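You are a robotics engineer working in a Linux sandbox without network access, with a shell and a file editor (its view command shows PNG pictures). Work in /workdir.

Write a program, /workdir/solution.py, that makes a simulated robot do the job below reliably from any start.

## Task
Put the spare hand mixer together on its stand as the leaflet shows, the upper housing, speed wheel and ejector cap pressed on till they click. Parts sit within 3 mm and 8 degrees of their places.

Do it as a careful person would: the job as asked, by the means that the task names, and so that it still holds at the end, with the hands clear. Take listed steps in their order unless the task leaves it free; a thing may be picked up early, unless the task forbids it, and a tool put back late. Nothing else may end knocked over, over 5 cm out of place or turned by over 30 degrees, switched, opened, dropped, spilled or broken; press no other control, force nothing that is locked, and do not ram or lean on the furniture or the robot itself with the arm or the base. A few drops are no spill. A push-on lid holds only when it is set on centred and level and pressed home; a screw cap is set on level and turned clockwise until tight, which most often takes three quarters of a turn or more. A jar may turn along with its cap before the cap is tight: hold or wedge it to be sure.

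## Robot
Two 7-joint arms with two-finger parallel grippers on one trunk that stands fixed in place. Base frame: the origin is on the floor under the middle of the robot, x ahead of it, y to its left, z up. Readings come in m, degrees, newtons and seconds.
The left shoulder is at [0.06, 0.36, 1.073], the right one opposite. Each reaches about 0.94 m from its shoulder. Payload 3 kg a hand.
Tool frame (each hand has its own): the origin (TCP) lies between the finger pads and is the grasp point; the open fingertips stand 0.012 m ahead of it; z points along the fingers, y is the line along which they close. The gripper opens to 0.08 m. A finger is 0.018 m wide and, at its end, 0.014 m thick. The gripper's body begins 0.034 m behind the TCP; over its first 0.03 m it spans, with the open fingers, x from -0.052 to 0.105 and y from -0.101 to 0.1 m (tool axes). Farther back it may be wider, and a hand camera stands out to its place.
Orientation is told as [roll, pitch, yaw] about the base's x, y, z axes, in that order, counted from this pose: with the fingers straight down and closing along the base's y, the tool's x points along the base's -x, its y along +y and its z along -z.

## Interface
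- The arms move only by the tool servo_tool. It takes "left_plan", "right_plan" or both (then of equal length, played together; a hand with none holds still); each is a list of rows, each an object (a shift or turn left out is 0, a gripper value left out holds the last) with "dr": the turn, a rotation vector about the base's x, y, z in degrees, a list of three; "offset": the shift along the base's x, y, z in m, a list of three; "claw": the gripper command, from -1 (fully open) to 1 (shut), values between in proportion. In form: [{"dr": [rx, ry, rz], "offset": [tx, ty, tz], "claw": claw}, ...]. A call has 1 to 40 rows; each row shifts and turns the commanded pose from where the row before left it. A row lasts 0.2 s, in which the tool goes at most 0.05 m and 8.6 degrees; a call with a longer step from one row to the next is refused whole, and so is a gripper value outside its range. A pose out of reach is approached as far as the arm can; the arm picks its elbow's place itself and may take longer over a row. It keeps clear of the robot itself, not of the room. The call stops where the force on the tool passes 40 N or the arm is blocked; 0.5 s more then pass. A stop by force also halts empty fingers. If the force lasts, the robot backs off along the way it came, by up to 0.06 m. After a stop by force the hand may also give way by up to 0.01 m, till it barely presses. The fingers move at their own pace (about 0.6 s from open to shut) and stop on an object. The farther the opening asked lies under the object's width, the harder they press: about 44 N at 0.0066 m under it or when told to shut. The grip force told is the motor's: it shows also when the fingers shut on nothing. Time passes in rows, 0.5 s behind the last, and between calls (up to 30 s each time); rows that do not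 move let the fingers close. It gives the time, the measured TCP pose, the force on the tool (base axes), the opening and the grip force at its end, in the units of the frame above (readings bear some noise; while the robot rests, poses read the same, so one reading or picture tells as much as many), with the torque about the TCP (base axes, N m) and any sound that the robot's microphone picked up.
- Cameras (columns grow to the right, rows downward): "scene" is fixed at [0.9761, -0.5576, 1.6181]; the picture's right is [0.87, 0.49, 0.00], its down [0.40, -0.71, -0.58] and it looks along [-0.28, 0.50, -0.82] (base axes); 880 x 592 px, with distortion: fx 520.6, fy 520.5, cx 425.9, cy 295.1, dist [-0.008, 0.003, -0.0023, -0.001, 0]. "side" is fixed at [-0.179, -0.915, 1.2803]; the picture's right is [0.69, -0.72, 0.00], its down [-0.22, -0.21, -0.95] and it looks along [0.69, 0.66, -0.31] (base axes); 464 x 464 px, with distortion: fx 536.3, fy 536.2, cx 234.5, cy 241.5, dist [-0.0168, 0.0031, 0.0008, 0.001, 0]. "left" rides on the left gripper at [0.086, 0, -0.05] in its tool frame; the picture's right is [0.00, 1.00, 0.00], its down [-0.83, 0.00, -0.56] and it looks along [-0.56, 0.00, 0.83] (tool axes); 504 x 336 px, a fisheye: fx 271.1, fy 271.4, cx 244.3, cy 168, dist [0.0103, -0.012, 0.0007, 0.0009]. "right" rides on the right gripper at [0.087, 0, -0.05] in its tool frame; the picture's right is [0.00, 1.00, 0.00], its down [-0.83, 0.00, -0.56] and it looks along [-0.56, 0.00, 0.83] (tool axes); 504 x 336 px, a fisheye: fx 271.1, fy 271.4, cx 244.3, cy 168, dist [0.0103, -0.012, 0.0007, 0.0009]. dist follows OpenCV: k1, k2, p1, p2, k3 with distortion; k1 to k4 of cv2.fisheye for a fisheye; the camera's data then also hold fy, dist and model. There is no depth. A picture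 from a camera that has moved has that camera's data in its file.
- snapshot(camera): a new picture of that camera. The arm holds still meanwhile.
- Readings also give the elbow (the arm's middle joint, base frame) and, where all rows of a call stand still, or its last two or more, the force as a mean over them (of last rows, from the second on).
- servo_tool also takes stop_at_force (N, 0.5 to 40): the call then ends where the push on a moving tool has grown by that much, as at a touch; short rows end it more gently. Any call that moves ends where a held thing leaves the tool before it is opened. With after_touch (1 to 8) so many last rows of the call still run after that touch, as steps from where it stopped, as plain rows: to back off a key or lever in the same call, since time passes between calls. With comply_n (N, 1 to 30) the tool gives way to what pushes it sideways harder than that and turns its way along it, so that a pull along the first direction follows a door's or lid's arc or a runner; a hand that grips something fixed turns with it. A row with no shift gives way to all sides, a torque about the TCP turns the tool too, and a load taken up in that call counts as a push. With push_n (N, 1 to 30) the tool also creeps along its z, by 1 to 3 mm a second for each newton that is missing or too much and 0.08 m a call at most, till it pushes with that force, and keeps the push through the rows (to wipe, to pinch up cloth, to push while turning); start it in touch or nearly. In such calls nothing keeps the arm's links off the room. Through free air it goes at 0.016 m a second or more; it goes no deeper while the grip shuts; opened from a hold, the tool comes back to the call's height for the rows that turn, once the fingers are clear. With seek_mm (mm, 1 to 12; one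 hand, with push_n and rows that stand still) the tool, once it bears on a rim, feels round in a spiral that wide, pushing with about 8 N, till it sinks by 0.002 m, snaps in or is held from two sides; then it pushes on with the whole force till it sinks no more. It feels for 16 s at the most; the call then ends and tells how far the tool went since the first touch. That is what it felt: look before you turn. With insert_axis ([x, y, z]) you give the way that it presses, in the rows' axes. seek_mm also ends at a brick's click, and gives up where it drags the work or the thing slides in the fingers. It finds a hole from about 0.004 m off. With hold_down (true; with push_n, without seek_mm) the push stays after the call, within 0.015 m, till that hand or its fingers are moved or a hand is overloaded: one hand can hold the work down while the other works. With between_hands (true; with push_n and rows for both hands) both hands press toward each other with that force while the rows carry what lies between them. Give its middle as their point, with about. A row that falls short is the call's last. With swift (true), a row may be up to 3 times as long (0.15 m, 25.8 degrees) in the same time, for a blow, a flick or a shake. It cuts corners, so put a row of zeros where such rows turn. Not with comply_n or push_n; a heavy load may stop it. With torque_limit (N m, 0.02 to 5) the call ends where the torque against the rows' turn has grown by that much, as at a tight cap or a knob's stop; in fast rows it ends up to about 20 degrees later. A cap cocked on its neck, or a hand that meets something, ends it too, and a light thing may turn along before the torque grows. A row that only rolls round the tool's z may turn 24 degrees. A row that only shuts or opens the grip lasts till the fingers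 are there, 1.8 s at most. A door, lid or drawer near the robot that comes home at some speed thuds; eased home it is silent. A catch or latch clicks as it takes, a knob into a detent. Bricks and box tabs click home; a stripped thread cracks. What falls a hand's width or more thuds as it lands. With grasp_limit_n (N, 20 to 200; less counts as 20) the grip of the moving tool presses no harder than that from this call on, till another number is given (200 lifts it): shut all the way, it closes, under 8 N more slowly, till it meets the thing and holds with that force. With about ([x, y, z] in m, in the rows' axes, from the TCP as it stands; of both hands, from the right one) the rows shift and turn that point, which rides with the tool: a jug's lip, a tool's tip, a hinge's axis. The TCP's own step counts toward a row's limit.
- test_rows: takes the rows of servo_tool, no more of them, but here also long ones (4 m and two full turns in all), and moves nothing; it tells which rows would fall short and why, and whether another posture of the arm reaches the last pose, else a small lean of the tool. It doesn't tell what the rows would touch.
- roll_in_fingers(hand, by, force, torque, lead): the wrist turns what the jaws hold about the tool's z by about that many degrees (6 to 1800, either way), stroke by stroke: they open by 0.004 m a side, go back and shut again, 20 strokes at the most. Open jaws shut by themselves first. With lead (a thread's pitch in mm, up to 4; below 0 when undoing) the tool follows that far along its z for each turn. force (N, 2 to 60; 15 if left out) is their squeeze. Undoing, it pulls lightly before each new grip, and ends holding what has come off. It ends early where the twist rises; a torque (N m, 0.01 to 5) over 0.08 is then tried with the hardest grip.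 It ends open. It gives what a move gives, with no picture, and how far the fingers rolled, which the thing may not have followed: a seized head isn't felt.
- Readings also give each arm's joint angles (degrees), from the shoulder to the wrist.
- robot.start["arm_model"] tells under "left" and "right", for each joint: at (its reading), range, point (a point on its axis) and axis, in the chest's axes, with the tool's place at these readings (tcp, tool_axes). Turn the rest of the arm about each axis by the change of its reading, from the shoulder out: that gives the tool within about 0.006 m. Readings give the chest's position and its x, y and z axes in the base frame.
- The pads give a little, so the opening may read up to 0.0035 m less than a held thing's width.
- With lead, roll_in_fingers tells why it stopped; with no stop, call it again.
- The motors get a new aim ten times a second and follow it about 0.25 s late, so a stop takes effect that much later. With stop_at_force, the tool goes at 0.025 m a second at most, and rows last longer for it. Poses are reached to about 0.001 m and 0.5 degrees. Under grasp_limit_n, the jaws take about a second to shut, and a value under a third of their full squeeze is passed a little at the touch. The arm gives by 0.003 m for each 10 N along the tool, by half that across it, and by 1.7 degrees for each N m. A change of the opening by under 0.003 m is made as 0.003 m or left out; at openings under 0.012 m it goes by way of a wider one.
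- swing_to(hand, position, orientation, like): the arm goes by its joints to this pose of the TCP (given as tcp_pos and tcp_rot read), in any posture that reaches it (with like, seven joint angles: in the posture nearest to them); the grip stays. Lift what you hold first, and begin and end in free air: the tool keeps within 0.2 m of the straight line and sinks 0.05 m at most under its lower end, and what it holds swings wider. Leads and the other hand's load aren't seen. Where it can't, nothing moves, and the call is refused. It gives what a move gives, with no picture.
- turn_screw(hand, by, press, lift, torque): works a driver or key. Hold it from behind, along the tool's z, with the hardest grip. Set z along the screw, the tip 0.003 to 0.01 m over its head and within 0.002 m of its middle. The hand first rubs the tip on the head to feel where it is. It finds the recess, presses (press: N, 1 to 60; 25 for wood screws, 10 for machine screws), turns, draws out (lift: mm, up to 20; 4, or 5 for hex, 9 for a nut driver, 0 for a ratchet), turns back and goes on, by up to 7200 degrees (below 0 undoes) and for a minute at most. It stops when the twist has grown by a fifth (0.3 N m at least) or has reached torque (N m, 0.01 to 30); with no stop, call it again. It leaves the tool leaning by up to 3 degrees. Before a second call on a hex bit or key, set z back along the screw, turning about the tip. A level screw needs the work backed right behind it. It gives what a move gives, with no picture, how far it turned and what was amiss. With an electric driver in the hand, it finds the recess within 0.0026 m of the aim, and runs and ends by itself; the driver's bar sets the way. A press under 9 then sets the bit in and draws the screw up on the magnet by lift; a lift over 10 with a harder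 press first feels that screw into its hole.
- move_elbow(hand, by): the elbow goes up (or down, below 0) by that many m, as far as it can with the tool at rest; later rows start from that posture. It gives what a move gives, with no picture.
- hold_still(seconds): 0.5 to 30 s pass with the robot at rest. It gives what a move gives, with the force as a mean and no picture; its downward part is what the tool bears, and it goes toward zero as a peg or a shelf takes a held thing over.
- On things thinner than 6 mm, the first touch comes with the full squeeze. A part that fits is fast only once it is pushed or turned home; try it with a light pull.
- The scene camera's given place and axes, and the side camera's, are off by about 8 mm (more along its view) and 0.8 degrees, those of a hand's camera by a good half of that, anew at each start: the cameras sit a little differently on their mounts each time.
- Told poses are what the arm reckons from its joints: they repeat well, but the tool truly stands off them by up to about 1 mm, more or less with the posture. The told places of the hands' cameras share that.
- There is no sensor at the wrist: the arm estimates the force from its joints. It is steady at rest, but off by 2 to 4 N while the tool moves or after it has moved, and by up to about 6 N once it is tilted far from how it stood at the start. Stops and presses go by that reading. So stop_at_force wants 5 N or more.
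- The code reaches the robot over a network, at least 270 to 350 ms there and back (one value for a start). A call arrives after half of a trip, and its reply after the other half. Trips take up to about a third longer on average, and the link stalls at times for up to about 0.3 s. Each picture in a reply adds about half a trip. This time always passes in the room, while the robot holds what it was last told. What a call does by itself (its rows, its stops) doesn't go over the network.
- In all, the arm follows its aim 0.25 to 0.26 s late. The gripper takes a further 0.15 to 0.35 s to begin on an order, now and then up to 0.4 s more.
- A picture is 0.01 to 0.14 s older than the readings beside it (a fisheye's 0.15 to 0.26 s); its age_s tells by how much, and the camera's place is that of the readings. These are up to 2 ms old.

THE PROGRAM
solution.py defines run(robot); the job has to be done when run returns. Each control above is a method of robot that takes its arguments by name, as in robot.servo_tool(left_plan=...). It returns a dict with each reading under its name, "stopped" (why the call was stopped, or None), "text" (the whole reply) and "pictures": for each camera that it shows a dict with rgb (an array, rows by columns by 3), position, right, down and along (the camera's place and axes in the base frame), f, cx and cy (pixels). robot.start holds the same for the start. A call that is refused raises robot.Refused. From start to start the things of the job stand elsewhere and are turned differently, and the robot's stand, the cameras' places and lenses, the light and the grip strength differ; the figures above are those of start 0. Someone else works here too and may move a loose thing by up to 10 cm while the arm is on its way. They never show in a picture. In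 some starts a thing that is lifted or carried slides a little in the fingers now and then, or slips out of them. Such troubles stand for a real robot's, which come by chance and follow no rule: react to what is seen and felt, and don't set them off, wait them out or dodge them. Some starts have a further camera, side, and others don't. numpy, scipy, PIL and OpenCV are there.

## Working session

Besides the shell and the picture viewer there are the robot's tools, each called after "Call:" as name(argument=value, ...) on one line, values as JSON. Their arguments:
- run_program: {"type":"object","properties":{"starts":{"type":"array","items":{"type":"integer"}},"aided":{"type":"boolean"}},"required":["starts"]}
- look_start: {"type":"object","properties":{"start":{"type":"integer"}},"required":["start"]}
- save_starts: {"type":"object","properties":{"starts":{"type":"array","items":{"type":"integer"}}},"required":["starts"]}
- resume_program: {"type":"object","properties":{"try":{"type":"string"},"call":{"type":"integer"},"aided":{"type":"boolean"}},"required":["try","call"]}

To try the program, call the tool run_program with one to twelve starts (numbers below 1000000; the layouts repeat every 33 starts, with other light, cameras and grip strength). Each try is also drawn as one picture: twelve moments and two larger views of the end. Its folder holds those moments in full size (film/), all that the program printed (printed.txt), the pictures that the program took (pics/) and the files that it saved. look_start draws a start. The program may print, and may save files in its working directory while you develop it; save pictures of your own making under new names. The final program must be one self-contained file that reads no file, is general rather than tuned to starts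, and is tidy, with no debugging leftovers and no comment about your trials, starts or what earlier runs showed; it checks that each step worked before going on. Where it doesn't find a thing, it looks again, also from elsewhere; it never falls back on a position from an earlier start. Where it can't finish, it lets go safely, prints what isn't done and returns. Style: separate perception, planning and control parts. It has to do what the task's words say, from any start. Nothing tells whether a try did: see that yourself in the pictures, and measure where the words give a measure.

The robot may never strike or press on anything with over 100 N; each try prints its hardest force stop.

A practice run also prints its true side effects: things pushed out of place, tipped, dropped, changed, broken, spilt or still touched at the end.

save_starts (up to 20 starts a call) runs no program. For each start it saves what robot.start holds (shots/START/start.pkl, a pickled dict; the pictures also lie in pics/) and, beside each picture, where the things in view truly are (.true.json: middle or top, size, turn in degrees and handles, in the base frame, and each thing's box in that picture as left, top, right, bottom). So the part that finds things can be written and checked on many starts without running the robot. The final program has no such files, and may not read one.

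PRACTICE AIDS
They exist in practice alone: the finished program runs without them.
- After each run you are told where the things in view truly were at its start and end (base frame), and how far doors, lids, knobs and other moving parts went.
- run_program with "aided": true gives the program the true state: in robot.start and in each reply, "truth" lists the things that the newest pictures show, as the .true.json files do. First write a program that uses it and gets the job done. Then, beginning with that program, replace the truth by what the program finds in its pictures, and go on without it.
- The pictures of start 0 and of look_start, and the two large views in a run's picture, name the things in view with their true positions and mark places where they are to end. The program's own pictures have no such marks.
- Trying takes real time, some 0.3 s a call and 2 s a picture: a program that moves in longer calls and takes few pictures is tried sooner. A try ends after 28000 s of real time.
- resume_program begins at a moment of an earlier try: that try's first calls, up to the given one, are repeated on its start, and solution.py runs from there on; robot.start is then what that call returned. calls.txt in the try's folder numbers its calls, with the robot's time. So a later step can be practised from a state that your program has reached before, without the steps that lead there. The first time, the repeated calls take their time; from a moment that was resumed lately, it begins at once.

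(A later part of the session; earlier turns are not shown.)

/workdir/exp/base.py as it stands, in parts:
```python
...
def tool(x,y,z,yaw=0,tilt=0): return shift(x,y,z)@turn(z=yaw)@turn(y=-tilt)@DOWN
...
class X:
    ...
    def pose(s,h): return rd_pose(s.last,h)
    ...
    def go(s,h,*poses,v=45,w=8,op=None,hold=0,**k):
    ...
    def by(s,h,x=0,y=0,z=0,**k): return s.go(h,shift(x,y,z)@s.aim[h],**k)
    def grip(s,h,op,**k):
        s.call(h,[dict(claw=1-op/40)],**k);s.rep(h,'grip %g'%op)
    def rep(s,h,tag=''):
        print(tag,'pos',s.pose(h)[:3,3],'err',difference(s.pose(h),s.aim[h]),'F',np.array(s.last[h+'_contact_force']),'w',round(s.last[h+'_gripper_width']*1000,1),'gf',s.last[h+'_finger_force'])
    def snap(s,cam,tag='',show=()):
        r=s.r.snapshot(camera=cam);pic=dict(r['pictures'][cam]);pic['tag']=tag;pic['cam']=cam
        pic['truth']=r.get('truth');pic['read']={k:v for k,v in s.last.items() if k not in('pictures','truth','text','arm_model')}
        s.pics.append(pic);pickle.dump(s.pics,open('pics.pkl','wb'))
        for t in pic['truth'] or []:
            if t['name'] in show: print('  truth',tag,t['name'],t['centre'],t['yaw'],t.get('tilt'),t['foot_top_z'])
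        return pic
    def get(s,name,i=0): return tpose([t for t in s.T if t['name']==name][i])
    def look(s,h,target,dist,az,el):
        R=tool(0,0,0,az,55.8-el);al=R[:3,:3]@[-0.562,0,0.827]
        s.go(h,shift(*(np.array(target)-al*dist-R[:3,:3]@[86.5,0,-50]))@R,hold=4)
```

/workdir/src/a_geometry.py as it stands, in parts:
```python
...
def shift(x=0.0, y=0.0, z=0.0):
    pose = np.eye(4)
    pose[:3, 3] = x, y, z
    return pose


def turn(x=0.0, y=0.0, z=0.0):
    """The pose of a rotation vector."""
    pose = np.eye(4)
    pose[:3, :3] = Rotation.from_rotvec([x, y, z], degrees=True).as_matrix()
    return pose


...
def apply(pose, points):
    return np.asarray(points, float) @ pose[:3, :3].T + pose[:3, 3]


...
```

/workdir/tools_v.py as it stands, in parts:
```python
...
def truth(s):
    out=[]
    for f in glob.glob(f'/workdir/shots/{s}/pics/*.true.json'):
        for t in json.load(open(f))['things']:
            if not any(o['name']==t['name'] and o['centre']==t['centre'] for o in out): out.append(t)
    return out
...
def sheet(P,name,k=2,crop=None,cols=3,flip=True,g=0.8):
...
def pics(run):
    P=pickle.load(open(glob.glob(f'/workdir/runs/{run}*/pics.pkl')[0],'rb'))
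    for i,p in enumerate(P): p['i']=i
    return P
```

View /workdir/view/a.png

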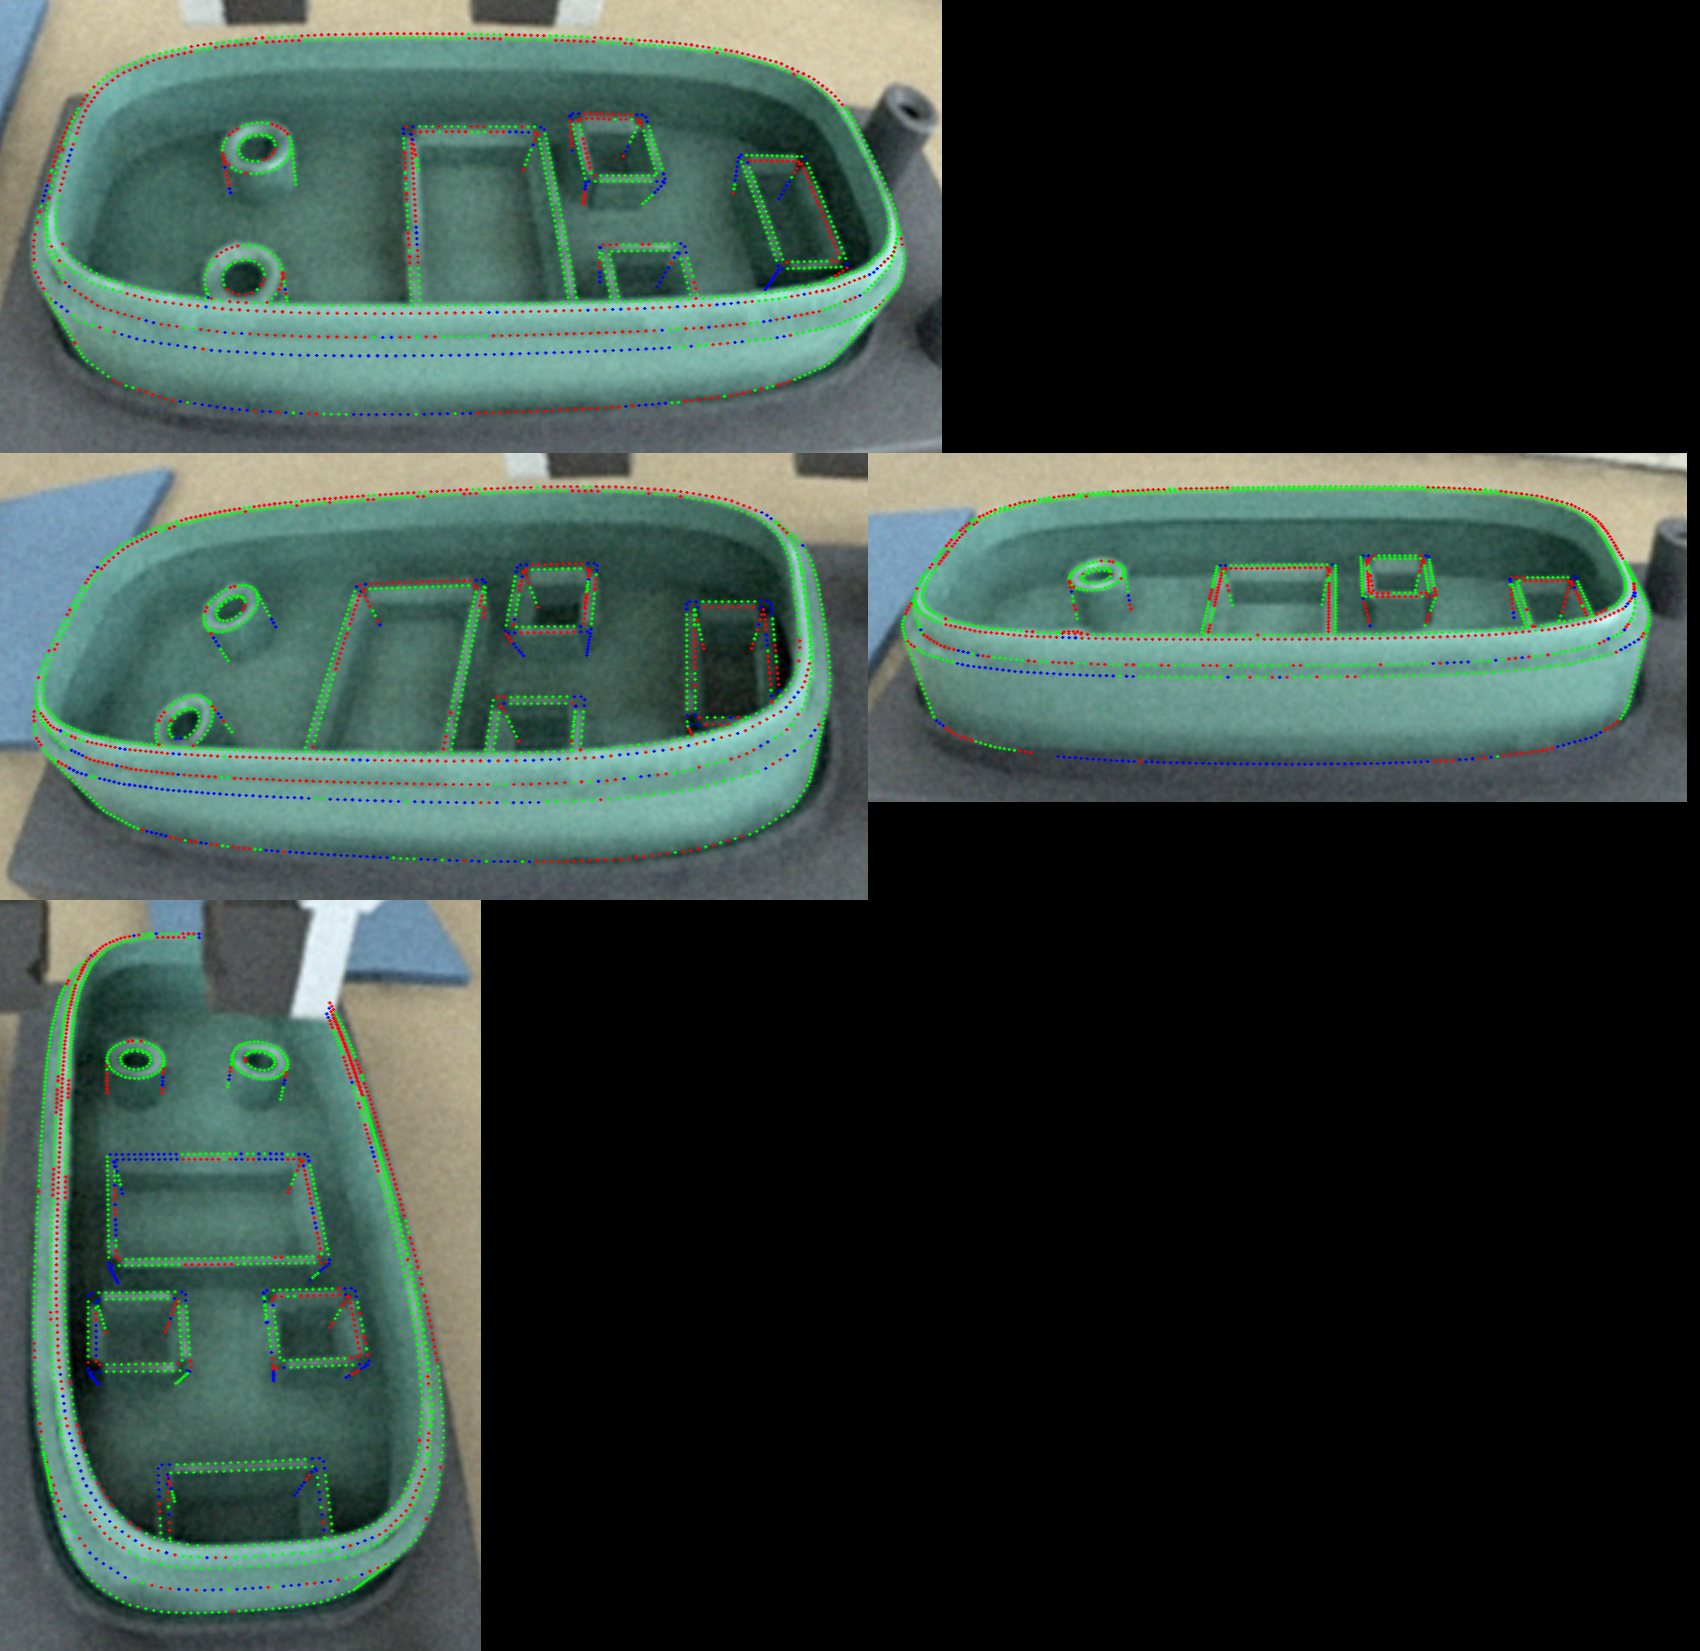

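```bash
cd /workdir; cat > exp/t2.py <<'EOF'
import sys;sys.path.insert(0,'/workdir')
from tools_v import truth
def transfer(x,h,name,P,G,T,op,low,rel,above=60,force=7,press=0):
    print('==',name);g=P@G
    x.go(h,shift(z=max(0,900-x.aim[h][2,3]))@x.aim[h],shift(z=900-g[2,3])@g,shift(z=45)@g,op=op,hold=4);x.snap(h,'pre '+name)
    x.go(h,g,v=10,hold=2,stop_at_force=10);x.rep(h,'at')
    x.grip(h,0);x.by(h,z=60,v=15,hold=4);x.rep(h,'lifted');x.snap(h,'held '+name,[name])
    t=T@G
    x.go(h,shift(z=t[2,3]+above-x.aim[h][2,3])@x.aim[h],shift(z=above)@t,v=30);x.go(h,shift(z=22)@t,v=15,hold=4);x.snap(h,'above '+name,[name]);print(x.last[h+'_joint angles'])
    x.go(h,shift(z=low)@t,v=2,stop_at_force=force);x.rep(h,'down');print('  left',round(x.pose(h)[2,3]-t[2,3],1))
    if press:
        x.go(h,shift(z=-12)@t,v=1,stop_at_force=press);x.rep(h,'pressed');print('  left',round(x.pose(h)[2,3]-t[2,3],1))
    x.grip(h,rel);x.by(h,z=60,v=15,hold=3);x.snap(h,'placed '+name,[name,'lower mixer housing'])
def run(robot):
    x=X(robot);L='left';R='right';x.T=truth(0)
    H=shift(764.2,-90,760)@turn(z=-89.5)
    transfer(x,R,'mixer motor',x.get('mixer motor')@shift(3),tool(0,0,37,180),H@shift(0,0,3),60,0,52)
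    x.go(R,tool(600,-300,950))
    for i,y in((1,17.5),(0,-17.5)):
        P=x.get('worm wheel',i);P[:3,:3]=np.eye(3);T=H@shift(-50,y,3);T[:3,:3]=np.eye(3)
        transfer(x,L,'worm wheel',P,tool(0,0,35,-29,14),T,28,-3,22)
    x.go(L,tool(600,300,950))
    for i,y in((1,19.5),(0,-19.5)):
        transfer(x,R,'brush holder',x.get('brush holder',i),tool(0,0,37,180),H@shift(33.5,y,3),28,0,22)
    transfer(x,R,'speed switch',x.get('speed switch'),tool(0,0,34.5,180),H@shift(74,0,3),40,0,34)
    transfer(x,R,'ejector yoke',x.get('ejector yoke'),tool(0,0,14,90),H@shift(-50,0,34),32,-3,26,above=70)
    x.go(R,tool(600,-300,950))
    P=x.get('ejector spring');P[:3,:3]=np.eye(3);T=H@shift(-50,0,43);T[:3,:3]=np.eye(3)
    transfer(x,L,'ejector spring',P,tool(0,0,17,-29,14),T,28,-3,22)
    x.go(L,tool(600,300,950))
    for d,az,el,dx in((150,20,65,0),(130,0,40,-45),(130,0,40,45),(150,90,50,0),(120,45,65,50),(120,45,60,-40),(150,-40,40,-20)):
        x.look(R,apply(H,[dx,0,25]),d+25,az,el);x.snap(R,'full')
    x.go(R,tool(600,-250,950))
EOF
cat src/a_geometry.py exp/base.py exp/t2.py > solution.py
```

```text
(no output)
```

Call:
resume_program(try="008_start0", call=18, aided=true)

```text
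start 0: the program ran to its end; ended at 283 s after 123 calls; force stops 0; side effects: none; picture: runs/009_start0/film.png
truly, at the start (base frame, m): lower mixer housing middle [0.639, 0.16, 0.757], turned -89.0 degrees; worm wheel middle [0.776, 0.181, 0.77], turned -87.0 degrees; brush holder middle [0.661, -0.184, 0.758], turned -125.0 degrees; spare beater middle [0.851, 0.23, 0.819], turned -87.0 degrees; worm wheel middle [0.779, 0.121, 0.77], turned -87.0 degrees; brush holder middle [0.739, -0.263, 0.758], turned -94.0 degrees; spare beater middle [0.855, 0.15, 0.819], turned -87.0 degrees; mixer motor middle [0.665, -0.028, 0.758], turned -92.0 degrees; speed switch middle [0.629, -0.428, 0.759], turned -73.0 degrees; ejector yoke middle [0.61, -0.127, 0.752], turned -67.0 degrees; ejector spring middle [0.773, 0.236, 0.756], turned -87.0 degrees; upper mixer housing middle [0.816, -0.416, 0.791], turned -78.0 degrees; speed wheel middle [0.657, -0.27, 0.747], turned -65.0 degrees; ejector cap middle [0.676, -0.406, 0.749], turned -120.0 degrees; drying board middle [0.817, 0.158, 0.756], turned -87.0 degrees; mixer stand middle [0.764, -0.106, 0.763], turned -90.0 degrees
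truly, at the end (base frame, m): lower mixer housing middle [0.764, -0.09, 0.777], turned -90.0 degrees; worm wheel middle [0.747, -0.04, 0.788], turned -87.0 degrees; brush holder middle [0.745, -0.124, 0.782], turned -93.0 degrees; spare beater middle [0.848, 0.23, 0.819], turned -87.0 degrees; worm wheel middle [0.782, -0.04, 0.788], turned -87.0 degrees; brush holder middle [0.784, -0.123, 0.782], turned -89.0 degrees; spare beater middle [0.855, 0.15, 0.819], turned -87.0 degrees; mixer motor middle [0.764, -0.087, 0.782], turned -90.0 degrees; speed switch middle [0.765, -0.164, 0.783], turned -89.0 degrees; ejector yoke middle [0.764, -0.04, 0.81], turned -90.0 degrees; ejector spring middle [0.763, -0.04, 0.815], turned -86.0 degrees; upper mixer housing middle [0.816, -0.416, 0.791], turned -78.0 degrees; speed wheel middle [0.657, -0.27, 0.747], turned -65.0 degrees; ejector cap middle [0.676, -0.406, 0.749], turned -120.0 degrees; mixer stand middle [0.764, -0.106, 0.763], turned -90.0 degrees; drying board middle [0.817, 0.158, 0.756], turned -87.0 degrees
.1
  left 9.2
grip 34 pos [ 765.2 -163.8  806.7] err [0. 0. 0. 0. 0. 0.] F [-1.  -0.3 -0.3] w 33.9 gf 0.1
  truth placed speed switch lower mixer housing [0.764, -0.09, 0.777] -90.0 0 [0.76, 0.794]
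  truth placed speed switch speed switch [0.765, -0.164, 0.783] -89.0 0 [0.764, 0.803]
== ejector yoke
at pos [ 610.  -127.5  753.6] err [ 0.  -0.5 -0.4  0.1  0.2 -0.2] F [-0.5  2.1  1.3] w 31.0 gf 0.1
grip 0 pos [ 610.  -127.5  753.7] err [ 0.  -0.5 -0.3  0.1  0.2 -0.2] F [-0.6  2.2  1.4] w 17.0 gf 44.3
lifted pos [ 610.2 -127.4  813.6] err [ 0.2 -0.4 -0.4  0.2  0.2 -0.2] F [-0.9  0.5 -0.2] w 17.0 gf 44.6
  truth held ejector yoke ejector yoke [0.611, -0.126, 0.812] -67.0 0 [0.8, 0.824]
  truth above ejector yoke ejector yoke [0.764, -0.04, 0.828] -90.0 0 [0.816, 0.84]
[23.8, 58.9, 0.9, 62.4, -0.6, 58.5, 24.2]
  STOP stopped in row 13 (right hand): the force on the tool changed by as much as was asked; the commanded pose now lies on the row's line, as far along as the tool got [763.9 -39.9 811.8] [0.6, 0.2, 0.9]
down pos [763.9 -39.9 811.8] err [0. 0. 0. 0. 0. 0.] F [0.6 0.2 0.9] w 17.0 gf 44.0
  left 3.8
grip 26 pos [763.9 -39.9 811.8] err [0. 0. 0. 0. 0. 0.] F [0.8 0.5 0.5] w 25.9 gf 0.2
  truth placed ejector yoke lower mixer housing [0.764, -0.09, 0.777] -90.0 0 [0.76, 0.794]
  truth placed ejector yoke ejector yoke [0.764, -0.039, 0.81] -90.0 0 [0.798, 0.822]
== ejector spring
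at pos [773.  236.4 765.1] err [ 0.   0.4  0.1 -0.2  0.2 -0.1] F [0.6 0.5 2. ] w 27.8 gf 0.0
grip 0 pos [772.9 236.3 765.2] err [-0.1  0.3  0.2 -0.2  0.2 -0.1] F [0.6 0.3 1.9] w 12.2 gf 44.5
lifted pos [772.8 236.7 824.8] err [-0.2  0.7 -0.2 -0.2  0.2 -0.1] F [ 0.3  1.1 -0.6] w 12.2 gf 44.4
  truth held ejector spring ejector spring [0.773, 0.237, 0.817] -87.0 0 [0.809, 0.825]
  truth above ejector spring ejector spring [0.764, -0.039, 0.834] -87.0 0 [0.826, 0.842]
[28.6, 57.8, 1.4, 66.8, -1.3, 41.5, 1.0]
  STOP stopped in row 13 (left hand): the force on the tool changed by as much as was asked; the commanded pose now lies on the row's line, as far along as the tool got [764.9 -39.9 822.8] [0.2, -0.1, 2.0]
down pos [764.9 -39.9 822.8] err [0. 0. 0. 0. 0. 0.] F [ 0.2 -0.1  2. ] w 12.2 gf 44.2
  left 2.8
grip 22 pos [763.6 -39.5 822.9] err [-1.3  0.4  0.1  0.   0.   0. ] F [ 0.9 -1.2  1.5] w 22.1 gf 0.1
  truth placed ejector spring lower mixer housing [0.764, -0.09, 0.777] -90.0 0 [0.76, 0.794]
  truth placed ejector spring ejector spring [0.763, -0.04, 0.815] -86.0 0 [0.807, 0.823]
```

```bash
cd /workdir; grep -v "^\[" runs/009_start0/printed.txt | sed 's/the force on the tool changed.*tool got//' | grep -v "lower mixer" | head -62 | cut -c1-170; tail -3 runs/009_start0/calls.txt; python3 -c "
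from tools_v import *
P=pics('009')
sheet([P[i] for i in (0,2,3,4,6,10,14,22,26,30,32,36)],'a',k=0.85,cols=4)"
```

```text
== mixer motor
at pos [665.1 -31.5 777. ] err [ 0.2 -0.5  0.  -0.4  0.2 -0.1] F [-0.7  0.5 -0.2] w 59.5 gf 0.0
grip 0 pos [665.2 -31.5 777. ] err [ 0.3 -0.5  0.  -0.4  0.1 -0.1] F [-0.6  0.6 -0.2] w 43.8 gf 44.3
lifted pos [665.5 -31.1 836.8] err [ 0.6 -0.1 -0.2 -0.3  0.2 -0.1] F [-0.3  0.4 -3.7] w 43.8 gf 43.4
  truth held mixer motor mixer motor [0.665, -0.027, 0.818] -92.0 0 [0.8, 0.836]
  truth above mixer motor mixer motor [0.765, -0.087, 0.803] -89.0 0 [0.785, 0.821]
  STOP stopped in row 10 (right hand):  [764.6 -90.8 806.7] [-0.4, 0.3, -1.1]
down pos [764.6 -90.8 806.7] err [0. 0. 0. 0. 0. 0.] F [-0.4  0.3 -1.1] w 43.8 gf 43.8
  left 6.7
grip 52 pos [764.7 -90.8 806.7] err [0.1 0.  0.  0.  0.  0. ] F [-0.4  0.6  0.8] w 51.8 gf 0.1
  truth placed mixer motor mixer motor [0.764, -0.087, 0.782] -89.0 0 [0.764, 0.8]
== worm wheel
at pos [778.3 122.1 783.1] err [-0.7  1.1  0.1 -0.1  0.2 -0. ] F [1.3 1.4 0.9] w 27.5 gf 0.1
grip 0 pos [778.3 122.1 783.2] err [-0.7  1.1  0.2 -0.1  0.2 -0. ] F [1.2 1.4 1. ] w 11.8 gf 44.3
lifted pos [777.9 121.9 843.1] err [-1.1  0.9  0.1 -0.1  0.2 -0. ] F [ 0.2  0.3 -1.8] w 11.8 gf 43.8
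  truth held worm wheel worm wheel [0.776, 0.181, 0.77] -87.0 0 [0.748, 0.792]
  truth held worm wheel worm wheel [0.779, 0.121, 0.83] -87.0 1 [0.808, 0.852]
  truth above worm wheel worm wheel [0.776, 0.181, 0.77] -87.0 0 [0.748, 0.792]
  truth above worm wheel worm wheel [0.781, -0.04, 0.807] -87.0 1 [0.785, 0.829]
  STOP stopped in row 12 (left hand):  [781.  -39.1 804.8] [0.0, 0.1, 1.2]
down pos [781.  -39.1 804.8] err [0. 0. 0. 0. 0. 0.] F [0.  0.1 1.2] w 11.8 gf 43.5
  left 6.8
grip 22 pos [780.5 -40.3 805.3] err [-0.5 -1.2  0.5  0.  -0.1 -0.1] F [-1.6 -1.6  2.2] w 21.4 gf 0.1
  truth placed worm wheel worm wheel [0.776, 0.181, 0.77] -87.0 0 [0.748, 0.792]
  truth placed worm wheel worm wheel [0.782, -0.039, 0.788] -87.0 0 [0.766, 0.81]
== worm wheel
at pos [775.4 180.4 781.5] err [-0.6 -0.6 -1.5 -0.   0.   0. ] F [1.4 1.  0.1] w 27.8 gf 0.1
grip 0 pos [775.4 180.4 782.7] err [-0.6 -0.6 -0.3 -0.  -0.1  0. ] F [2.1 1.2 1.6] w 11.8 gf 44.1
lifted pos [775.2 181.  841.7] err [-0.8  0.  -1.3 -0.   0.   0. ] F [ 0.8 -0.6  0.9] w 11.8 gf 44.0
  truth held worm wheel worm wheel [0.775, 0.181, 0.829] -87.0 1 [0.807, 0.851]
  truth held worm wheel worm wheel [0.782, -0.039, 0.788] -87.0 0 [0.766, 0.81]
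  truth above worm wheel worm wheel [0.746, -0.04, 0.806] -86.0 1 [0.784, 0.828]
  truth above worm wheel worm wheel [0.782, -0.039, 0.788] -87.0 0 [0.766, 0.81]
  STOP stopped in row 13 (left hand):  [745.6 -40.  800.9] [-0.6, 0.5, 1.5]
down pos [745.6 -40.  800.9] err [0. 0. 0. 0. 0. 0.] F [-0.6  0.5  1.5] w 11.8 gf 43.9
  left 2.9
grip 22 pos [746.6 -38.7 801.3] err [ 1.   1.3  0.4  0.1 -0.   0. ] F [1.  1.9 0.8] w 21.4 gf 0.1
  truth placed worm wheel worm wheel [0.745, -0.041, 0.788] -87.0 0 [0.766, 0.81]
  truth placed worm wheel worm wheel [0.78, -0.041, 0.788] -87.0 0 [0.766, 0.81]
== brush holder
at pos [ 738.7 -261.5  776.8] err [-0.3  1.5 -0.2 -0.1  0.1  0.2] F [-0.2  0.5  0.1] w 27.8 gf 0.2
grip 0 pos [ 738.7 -261.5  777. ] err [-0.3  1.5  0.  -0.1  0.1  0.2] F [-0.2  0.4  0.1] w 13.1 gf 43.8
lifted pos [ 738.4 -261.8  836.9] err [-0.6  1.2 -0.1 -0.1  0.1  0.2] F [-0.2  0.7 -0.8] w 13.1 gf 43.9
  truth held brush holder brush holder [0.661, -0.184, 0.758] -125.0 0 [0.74, 0.776]
  truth held brush holder brush holder [0.738, -0.264, 0.818] -93.0 1 [0.8, 0.836]
  truth above brush holder brush holder [0.661, -0.184, 0.758] -125.0 0 [0.74, 0.776]
  truth above brush holder brush holder [0.783, -0.124, 0.803] -89.0 1 [0.784, 0.821]
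  STOP stopped in row 9 (right hand):  [ 783.8 -122.4  809.5] [0.3, -0.4, 0.8]
down pos [ 783.8 -122.4  809.5] err [0. 0. 0. 0. 0. 0.] F [ 0.3 -0.4  0.8] w 13.1 gf 44.3
  left 9.5
grip 22 pos [ 783.7 -122.4  809.5] err [-0.1  0.   0.   0.   0.   0. ] F [-0.1  0.   0.1] w 22.1 gf 0.0
  truth placed brush holder brush holder [0.661, -0.184, 0.758] -125.0 0 [0.74, 0.776]
  truth placed brush holder brush holder [0.783, -0.124, 0.782] -89.0 0 [0.764, 0.8]
== brush holder
at pos [ 660.5 -184.2  776.9] err [-0.5 -0.2 -0.1 -0.3 -0.1  0.1] F [-0.1  0.4  0.1] w 28.2 gf 0.1
grip 0 pos [ 660.5 -184.1  777. ] err [-0.5 -0.1  0.  -0.3 -0.1  0.1] F [-0.2  0.4  0.2] w 13.1 gf 44.3
lifted pos [ 660.9 -184.3  836.8] err [-0.1 -0.3 -0.2 -0.3 -0.1  0.1] F [-0.6  1.6 -1.5] w 13.1 gf 43.9
  truth held brush holder brush holder [0.66, -0.184, 0.818] -125.0 0 [0.8, 0.836]
  truth held brush holder brush holder [0.783, -0.124, 0.782] -89.0 0 [0.764, 0.8]
  truth above brush holder brush holder [0.744, -0.123, 0.803] -89.0 0 [0.785, 0.821]
  truth above brush holder brush holder [0.783, -0.124, 0.782] -89.0 0 [0.764, 0.8]
  STOP stopped in row 9 (right hand):  [ 745.1 -123.2  809. ] [-0.4, 0.0, -0.2]
139 280.4 s servo_tool
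140 280.8 s snapshot
141 283.1 s servo_tool
```

View /workdir/view/a.png

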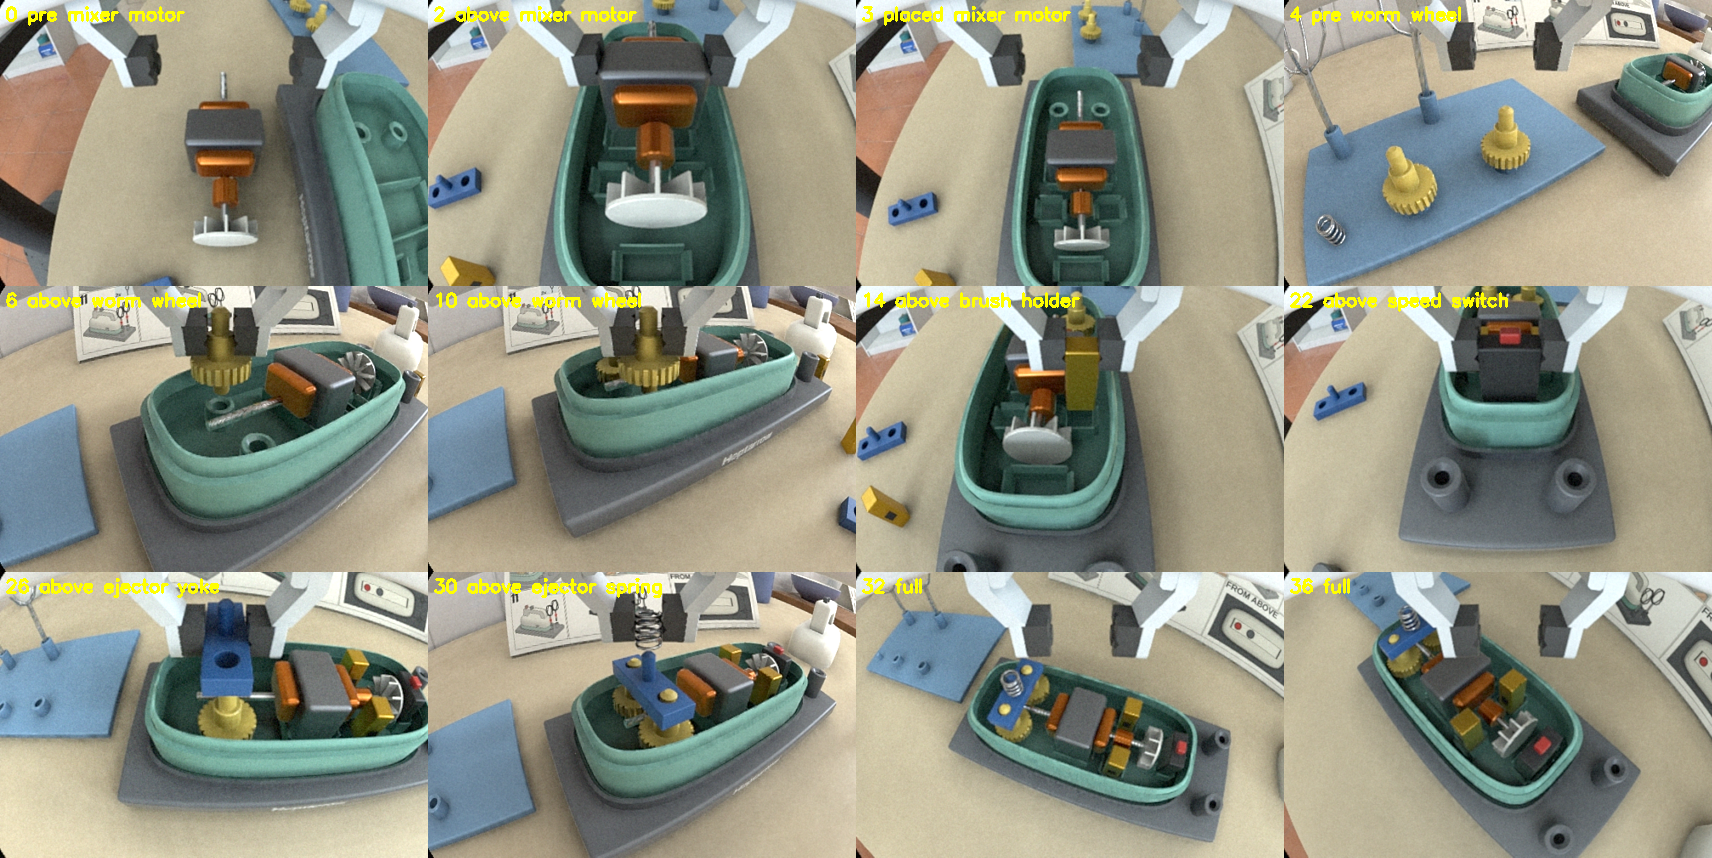

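```bash
cd /workdir; python3 - <<'EOF'
s=open('exp/t2.py').read()
s=s[:s.index('def run')]+'''def run(robot):
    x=X(robot);L='left';R='right';x.T=truth(0)
    H=shift(764.2,-90,760)@turn(z=-90)
    U=H@shift(0,0,27.6)
    transfer(x,R,'upper mixer housing',x.get('upper mixer housing'),tool(5,0,86,180),U,46,-3,44,above=80,press=35)
    transfer(x,R,'ejector cap',x.get('ejector cap')@turn(z=120),tool(0,0,14,20),U@shift(-56,0,93.4)@turn(z=90),34,-3,30,press=30)
    transfer(x,R,'speed wheel',x.get('speed wheel')@turn(z=65),tool(0,0,14,0),U@shift(-20,0,93.4)@turn(z=180),36,-3,32,press=30)
    for d,az,el,dx in((150,20,55,-20),(130,0,25,-35),(130,60,30,-35)):
        x.look(R,apply(U,[dx,0,75]),d+25,az,el);x.snap(R,'done',['upper mixer housing','ejector cap','speed wheel'])
    x.go(R,tool(600,-250,950))
'''
open('exp/t3.py','w').write(s)
EOF
cat src/a_geometry.py exp/base.py exp/t3.py > solution.py
```

```text
(no output)
```

Call:
resume_program(try="009_start0", call=141, aided=true)

```text
start 0: the program ran to its end; ended at 392 s after 49 calls; force stops 0; side effects: none; picture: runs/010_start0/film.png
truly, at the start (base frame, m): lower mixer housing middle [0.639, 0.16, 0.757], turned -89.0 degrees; worm wheel middle [0.776, 0.181, 0.77], turned -87.0 degrees; brush holder middle [0.661, -0.184, 0.758], turned -125.0 degrees; spare beater middle [0.851, 0.23, 0.819], turned -87.0 degrees; worm wheel middle [0.779, 0.121, 0.77], turned -87.0 degrees; brush holder middle [0.739, -0.263, 0.758], turned -94.0 degrees; spare beater middle [0.855, 0.15, 0.819], turned -87.0 degrees; mixer motor middle [0.665, -0.028, 0.758], turned -92.0 degrees; speed switch middle [0.629, -0.428, 0.759], turned -73.0 degrees; ejector yoke middle [0.61, -0.127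, 0.752], turned -67.0 degrees; ejector spring middle [0.773, 0.236, 0.756], turned -87.0 degrees; upper mixer housing middle [0.816, -0.416, 0.791], turned -78.0 degrees; speed wheel middle [0.657, -0.27, 0.747], turned -65.0 degrees; ejector cap middle [0.676, -0.406, 0.749], turned -120.0 degrees; drying board middle [0.817, 0.158, 0.756], turned -87.0 degrees; mixer stand middle [0.764, -0.106, 0.763], turned -90.0 degrees
truly, at the end (base frame, m): lower mixer housing middle [0.764, -0.089, 0.777], turned -90.0 degrees; worm wheel middle [0.747, -0.04, 0.788], turned -87.0 degrees; brush holder middle [0.745, -0.123, 0.782], turned -93.0 degrees; spare beater middle [0.848, 0.23, 0.819], turned -87.0 degrees; worm wheel middle [0.782, -0.039, 0.788], turned -87.0 degrees; brush holder middle [0.784, -0.123, 0.782], turned -89.0 degrees; spare beater middle [0.855, 0.15, 0.819], turned -87.0 degrees; mixer motor middle [0.764, -0.086, 0.782], turned -90.0 degrees; speed switch middle [0.765, -0.164, 0.783], turned -89.0 degrees; ejector yoke middle [0.764, -0.039, 0.81], turned -90.0 degrees; upper mixer housing middle [0.764, -0.089, 0.84], turned -90.0 degrees; speed wheel middle [0.764, -0.069, 0.889], turned 25.0 degrees; ejector cap middle [0.764, -0.033, 0.891], turned -120.0 degrees; mixer stand middle [0.764, -0.106, 0.763], turned -90.0 degrees; drying board middle [0.817, 0.158, 0.756], turned -87.0 degrees
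 0.] F [ 0.3 -0.2  1.7] w 17.0 gf 43.9
  left 1.5
  TEXT ["right joints allow a turn about the tool's z of: [120.0, -230.0]", 'heard: snap']
pressed pos [764.4 -34.1 895.5] err [ 0.2 -0.1 12.5  0.3 -0.3 -0.1] F [-4.7 -2.9 20.7] w 17.0 gf 43.4
  left 0.5
grip 30 pos [764.3 -34.3 895.5] err [ 0.1 -0.3 12.5  0.3 -0.2 -0.1] F [ 1.4  0.3 -0.3] w 29.8 gf 0.1
  truth placed ejector cap lower mixer housing [0.765, -0.09, 0.777] -90.0 0 [0.76, 0.794]
  truth placed ejector cap ejector cap [0.764, -0.034, 0.891] -120.0 0 [0.882, 0.9]
== speed wheel
at pos [ 656.2 -270.7  752.8] err [-0.8 -0.7 -1.2 -0.   0.2  0.2] F [-1.   0.3  1. ] w 35.8 gf 0.1
grip 0 pos [ 656.2 -270.8  752.8] err [-0.8 -0.8 -1.2 -0.   0.2  0.2] F [-1.2  0.2  0.8] w 19.8 gf 44.2
lifted pos [ 656.7 -270.9  813. ] err [-0.3 -0.9 -1.  -0.   0.2  0.1] F [-1.1  0.6 -1.3] w 19.8 gf 44.1
  truth held speed wheel speed wheel [0.657, -0.27, 0.807] -65.0 0 [0.8, 0.814]
  truth above speed wheel speed wheel [0.763, -0.069, 0.91] 25.0 0 [0.903, 0.917]
[13.6, 49.7, 13.7, 67.3, -11.8, 64.3, -62.4]
  STOP stopped in row 13 (right hand): the force on the tool changed by as much as was asked; the commanded pose now lies on the row's line, as far along as the tool got [764.2 -70.  896.2] [1.0, -0.3, 1.6]
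down pos [764.2 -70.  896.2] err [0. 0. 0. 0. 0. 0.] F [ 1.  -0.3  1.6] w 19.8 gf 43.7
  left 1.2
  TEXT ["right joints allow a turn about the tool's z of: [200.0, -160.0]", 'heard: snap']
pressed pos [764.6 -70.4 894.9] err [ 0.4 -0.4 11.9  0.2 -0.3  0.1] F [-2.  -2.2 17.5] w 19.8 gf 44.1
  left -0.1
grip 32 pos [765.1 -70.3 893.9] err [ 0.9 -0.3 10.9  0.1 -0.3  0.1] F [ 0.7  0.7 -0.4] w 32.0 gf 0.0
  truth placed speed wheel lower mixer housing [0.764, -0.089, 0.777] -90.0 0 [0.76, 0.794]
  truth placed speed wheel speed wheel [0.764, -0.069, 0.889] 25.0 0 [0.882, 0.896]
  truth done upper mixer housing [0.764, -0.089, 0.84] -90.0 0 [0.788, 0.891]
  truth done speed wheel [0.764, -0.069, 0.889] 25.0 0 [0.882, 0.896]
  truth done ejector cap [0.764, -0.033, 0.891] -120.0 0 [0.882, 0.9]
  truth done upper mixer housing [0.764, -0.089, 0.84] -90.0 0 [0.788, 0.891]
  truth done speed wheel [0.764, -0.069, 0.889] 25.0 0 [0.882, 0.896]
  truth done ejector cap [0.764, -0.033, 0.891] -120.0 0 [0.882, 0.9]
  truth done upper mixer housing [0.764, -0.089, 0.84] -90.0 0 [0.788, 0.891]
  truth done speed wheel [0.764, -0.069, 0.889] 25.0 0 [0.882, 0.896]
  truth done ejector cap [0.764, -0.033, 0.891] -120.0 0 [0.882, 0.9]
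```

```bash
cd /workdir; grep -v "^\[" runs/010_start0/printed.txt | sed 's/the force on the tool changed.*tool got//' | grep -v "lower mixer" | cut -c1-250; tail -1 runs/010_start0/calls.txt; python3 -c "
from tools_v import *
P=pics('010')
sheet([P[i] for i in (1,2,4,5,6,9,10,13)],'a',k=0.85,cols=4)"
```

```text
== upper mixer housing
at pos [ 816.7 -420.3  825.6] err [-0.3  0.6 -0.4 -0.1 -0.  -0.3] F [-0.9  0.9  0.9] w 46.1 gf 0.0
grip 0 pos [ 816.8 -420.4  825.7] err [-0.2  0.5 -0.3 -0.1 -0.  -0.3] F [-1.1  0.8  0.7] w 25.9 gf 44.3
lifted pos [ 816.1 -419.9  885.6] err [-0.9  1.  -0.4 -0.2 -0.  -0.3] F [-0.9  1.3 -2.3] w 25.9 gf 44.1
  truth held upper mixer housing upper mixer housing [0.815, -0.416, 0.851] -78.0 0 [0.8, 0.903]
  truth above upper mixer housing upper mixer housing [0.763, -0.09, 0.861] -90.0 0 [0.809, 0.913]
  STOP stopped in row 13 (right hand):  [764.3 -93.2 875.2] [-0.3, 0.2, 1.9]
down pos [764.3 -93.2 875.2] err [0. 0. 0. 0. 0. 0.] F [-0.3  0.2  1.9] w 25.9 gf 43.8
  left 1.6
pressed pos [765.  -93.9 874.6] err [ 0.8  1.1 13.  -0.1 -0.   0.1] F [-4.9 -0.4 21.3] w 25.9 gf 44.1
  left 1.0
  TEXT ["right joints allow a turn about the tool's z of: [200.0, -160.0]", 'heard: snap']
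grip 44 pos [764.8 -93.6 873.6] err [ 0.6  1.4 12.  -0.1 -0.1  0.1] F [0.1 0.2 0.8] w 43.8 gf 0.1
  truth placed upper mixer housing upper mixer housing [0.764, -0.09, 0.84] -90.0 0 [0.788, 0.891]
== ejector cap
at pos [ 675.5 -406.5  753.1] err [-0.5 -0.5 -0.9  0.2 -0.  -0.1] F [0.4 0.1 0.5] w 33.9 gf 0.0
grip 0 pos [ 675.5 -406.5  753.1] err [-0.5 -0.5 -0.9  0.2 -0.  -0.1] F [0.4 0.3 0.4] w 17.0 gf 44.3
lifted pos [ 675.8 -406.6  813.6] err [-0.2 -0.6 -0.4  0.2 -0.  -0.1] F [-0.3  0.9 -1.7] w 17.0 gf 44.6
  truth held ejector cap ejector cap [0.676, -0.406, 0.809] -120.0 0 [0.8, 0.818]
  truth above ejector cap ejector cap [0.764, -0.034, 0.912] -120.0 0 [0.903, 0.921]
  STOP stopped in row 13 (right hand):  [764.2 -34.6 896.5] [0.3, -0.2, 1.7]
down pos [764.2 -34.6 896.5] err [0. 0. 0. 0. 0. 0.] F [ 0.3 -0.2  1.7] w 17.0 gf 43.9
  left 1.5
  TEXT ["right joints allow a turn about the tool's z of: [120.0, -230.0]", 'heard: snap']
pressed pos [764.4 -34.1 895.5] err [ 0.2 -0.1 12.5  0.3 -0.3 -0.1] F [-4.7 -2.9 20.7] w 17.0 gf 43.4
  left 0.5
grip 30 pos [764.3 -34.3 895.5] err [ 0.1 -0.3 12.5  0.3 -0.2 -0.1] F [ 1.4  0.3 -0.3] w 29.8 gf 0.1
  truth placed ejector cap ejector cap [0.764, -0.034, 0.891] -120.0 0 [0.882, 0.9]
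== speed wheel
at pos [ 656.2 -270.7  752.8] err [-0.8 -0.7 -1.2 -0.   0.2  0.2] F [-1.   0.3  1. ] w 35.8 gf 0.1
grip 0 pos [ 656.2 -270.8  752.8] err [-0.8 -0.8 -1.2 -0.   0.2  0.2] F [-1.2  0.2  0.8] w 19.8 gf 44.2
lifted pos [ 656.7 -270.9  813. ] err [-0.3 -0.9 -1.  -0.   0.2  0.1] F [-1.1  0.6 -1.3] w 19.8 gf 44.1
  truth held speed wheel speed wheel [0.657, -0.27, 0.807] -65.0 0 [0.8, 0.814]
  truth above speed wheel speed wheel [0.763, -0.069, 0.91] 25.0 0 [0.903, 0.917]
  STOP stopped in row 13 (right hand):  [764.2 -70.  896.2] [1.0, -0.3, 1.6]
down pos [764.2 -70.  896.2] err [0. 0. 0. 0. 0. 0.] F [ 1.  -0.3  1.6] w 19.8 gf 43.7
  left 1.2
  TEXT ["right joints allow a turn about the tool's z of: [200.0, -160.0]", 'heard: snap']
pressed pos [764.6 -70.4 894.9] err [ 0.4 -0.4 11.9  0.2 -0.3  0.1] F [-2.  -2.2 17.5] w 19.8 gf 44.1
  left -0.1
grip 32 pos [765.1 -70.3 893.9] err [ 0.9 -0.3 10.9  0.1 -0.3  0.1] F [ 0.7  0.7 -0.4] w 32.0 gf 0.0
  truth placed speed wheel speed wheel [0.764, -0.069, 0.889] 25.0 0 [0.882, 0.896]
  truth done upper mixer housing [0.764, -0.089, 0.84] -90.0 0 [0.788, 0.891]
  truth done speed wheel [0.764, -0.069, 0.889] 25.0 0 [0.882, 0.896]
  truth done ejector cap [0.764, -0.033, 0.891] -120.0 0 [0.882, 0.9]
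  truth done upper mixer housing [0.764, -0.089, 0.84] -90.0 0 [0.788, 0.891]
  truth done speed wheel [0.764, -0.069, 0.889] 25.0 0 [0.882, 0.896]
  truth done ejector cap [0.764, -0.033, 0.891] -120.0 0 [0.882, 0.9]
  truth done upper mixer housing [0.764, -0.089, 0.84] -90.0 0 [0.788, 0.891]
  truth done speed wheel [0.764, -0.069, 0.889] 25.0 0 [0.882, 0.896]
  truth done ejector cap [0.764, -0.033, 0.891] -120.0 0 [0.882, 0.9]
190 392.1 s servo_tool
```

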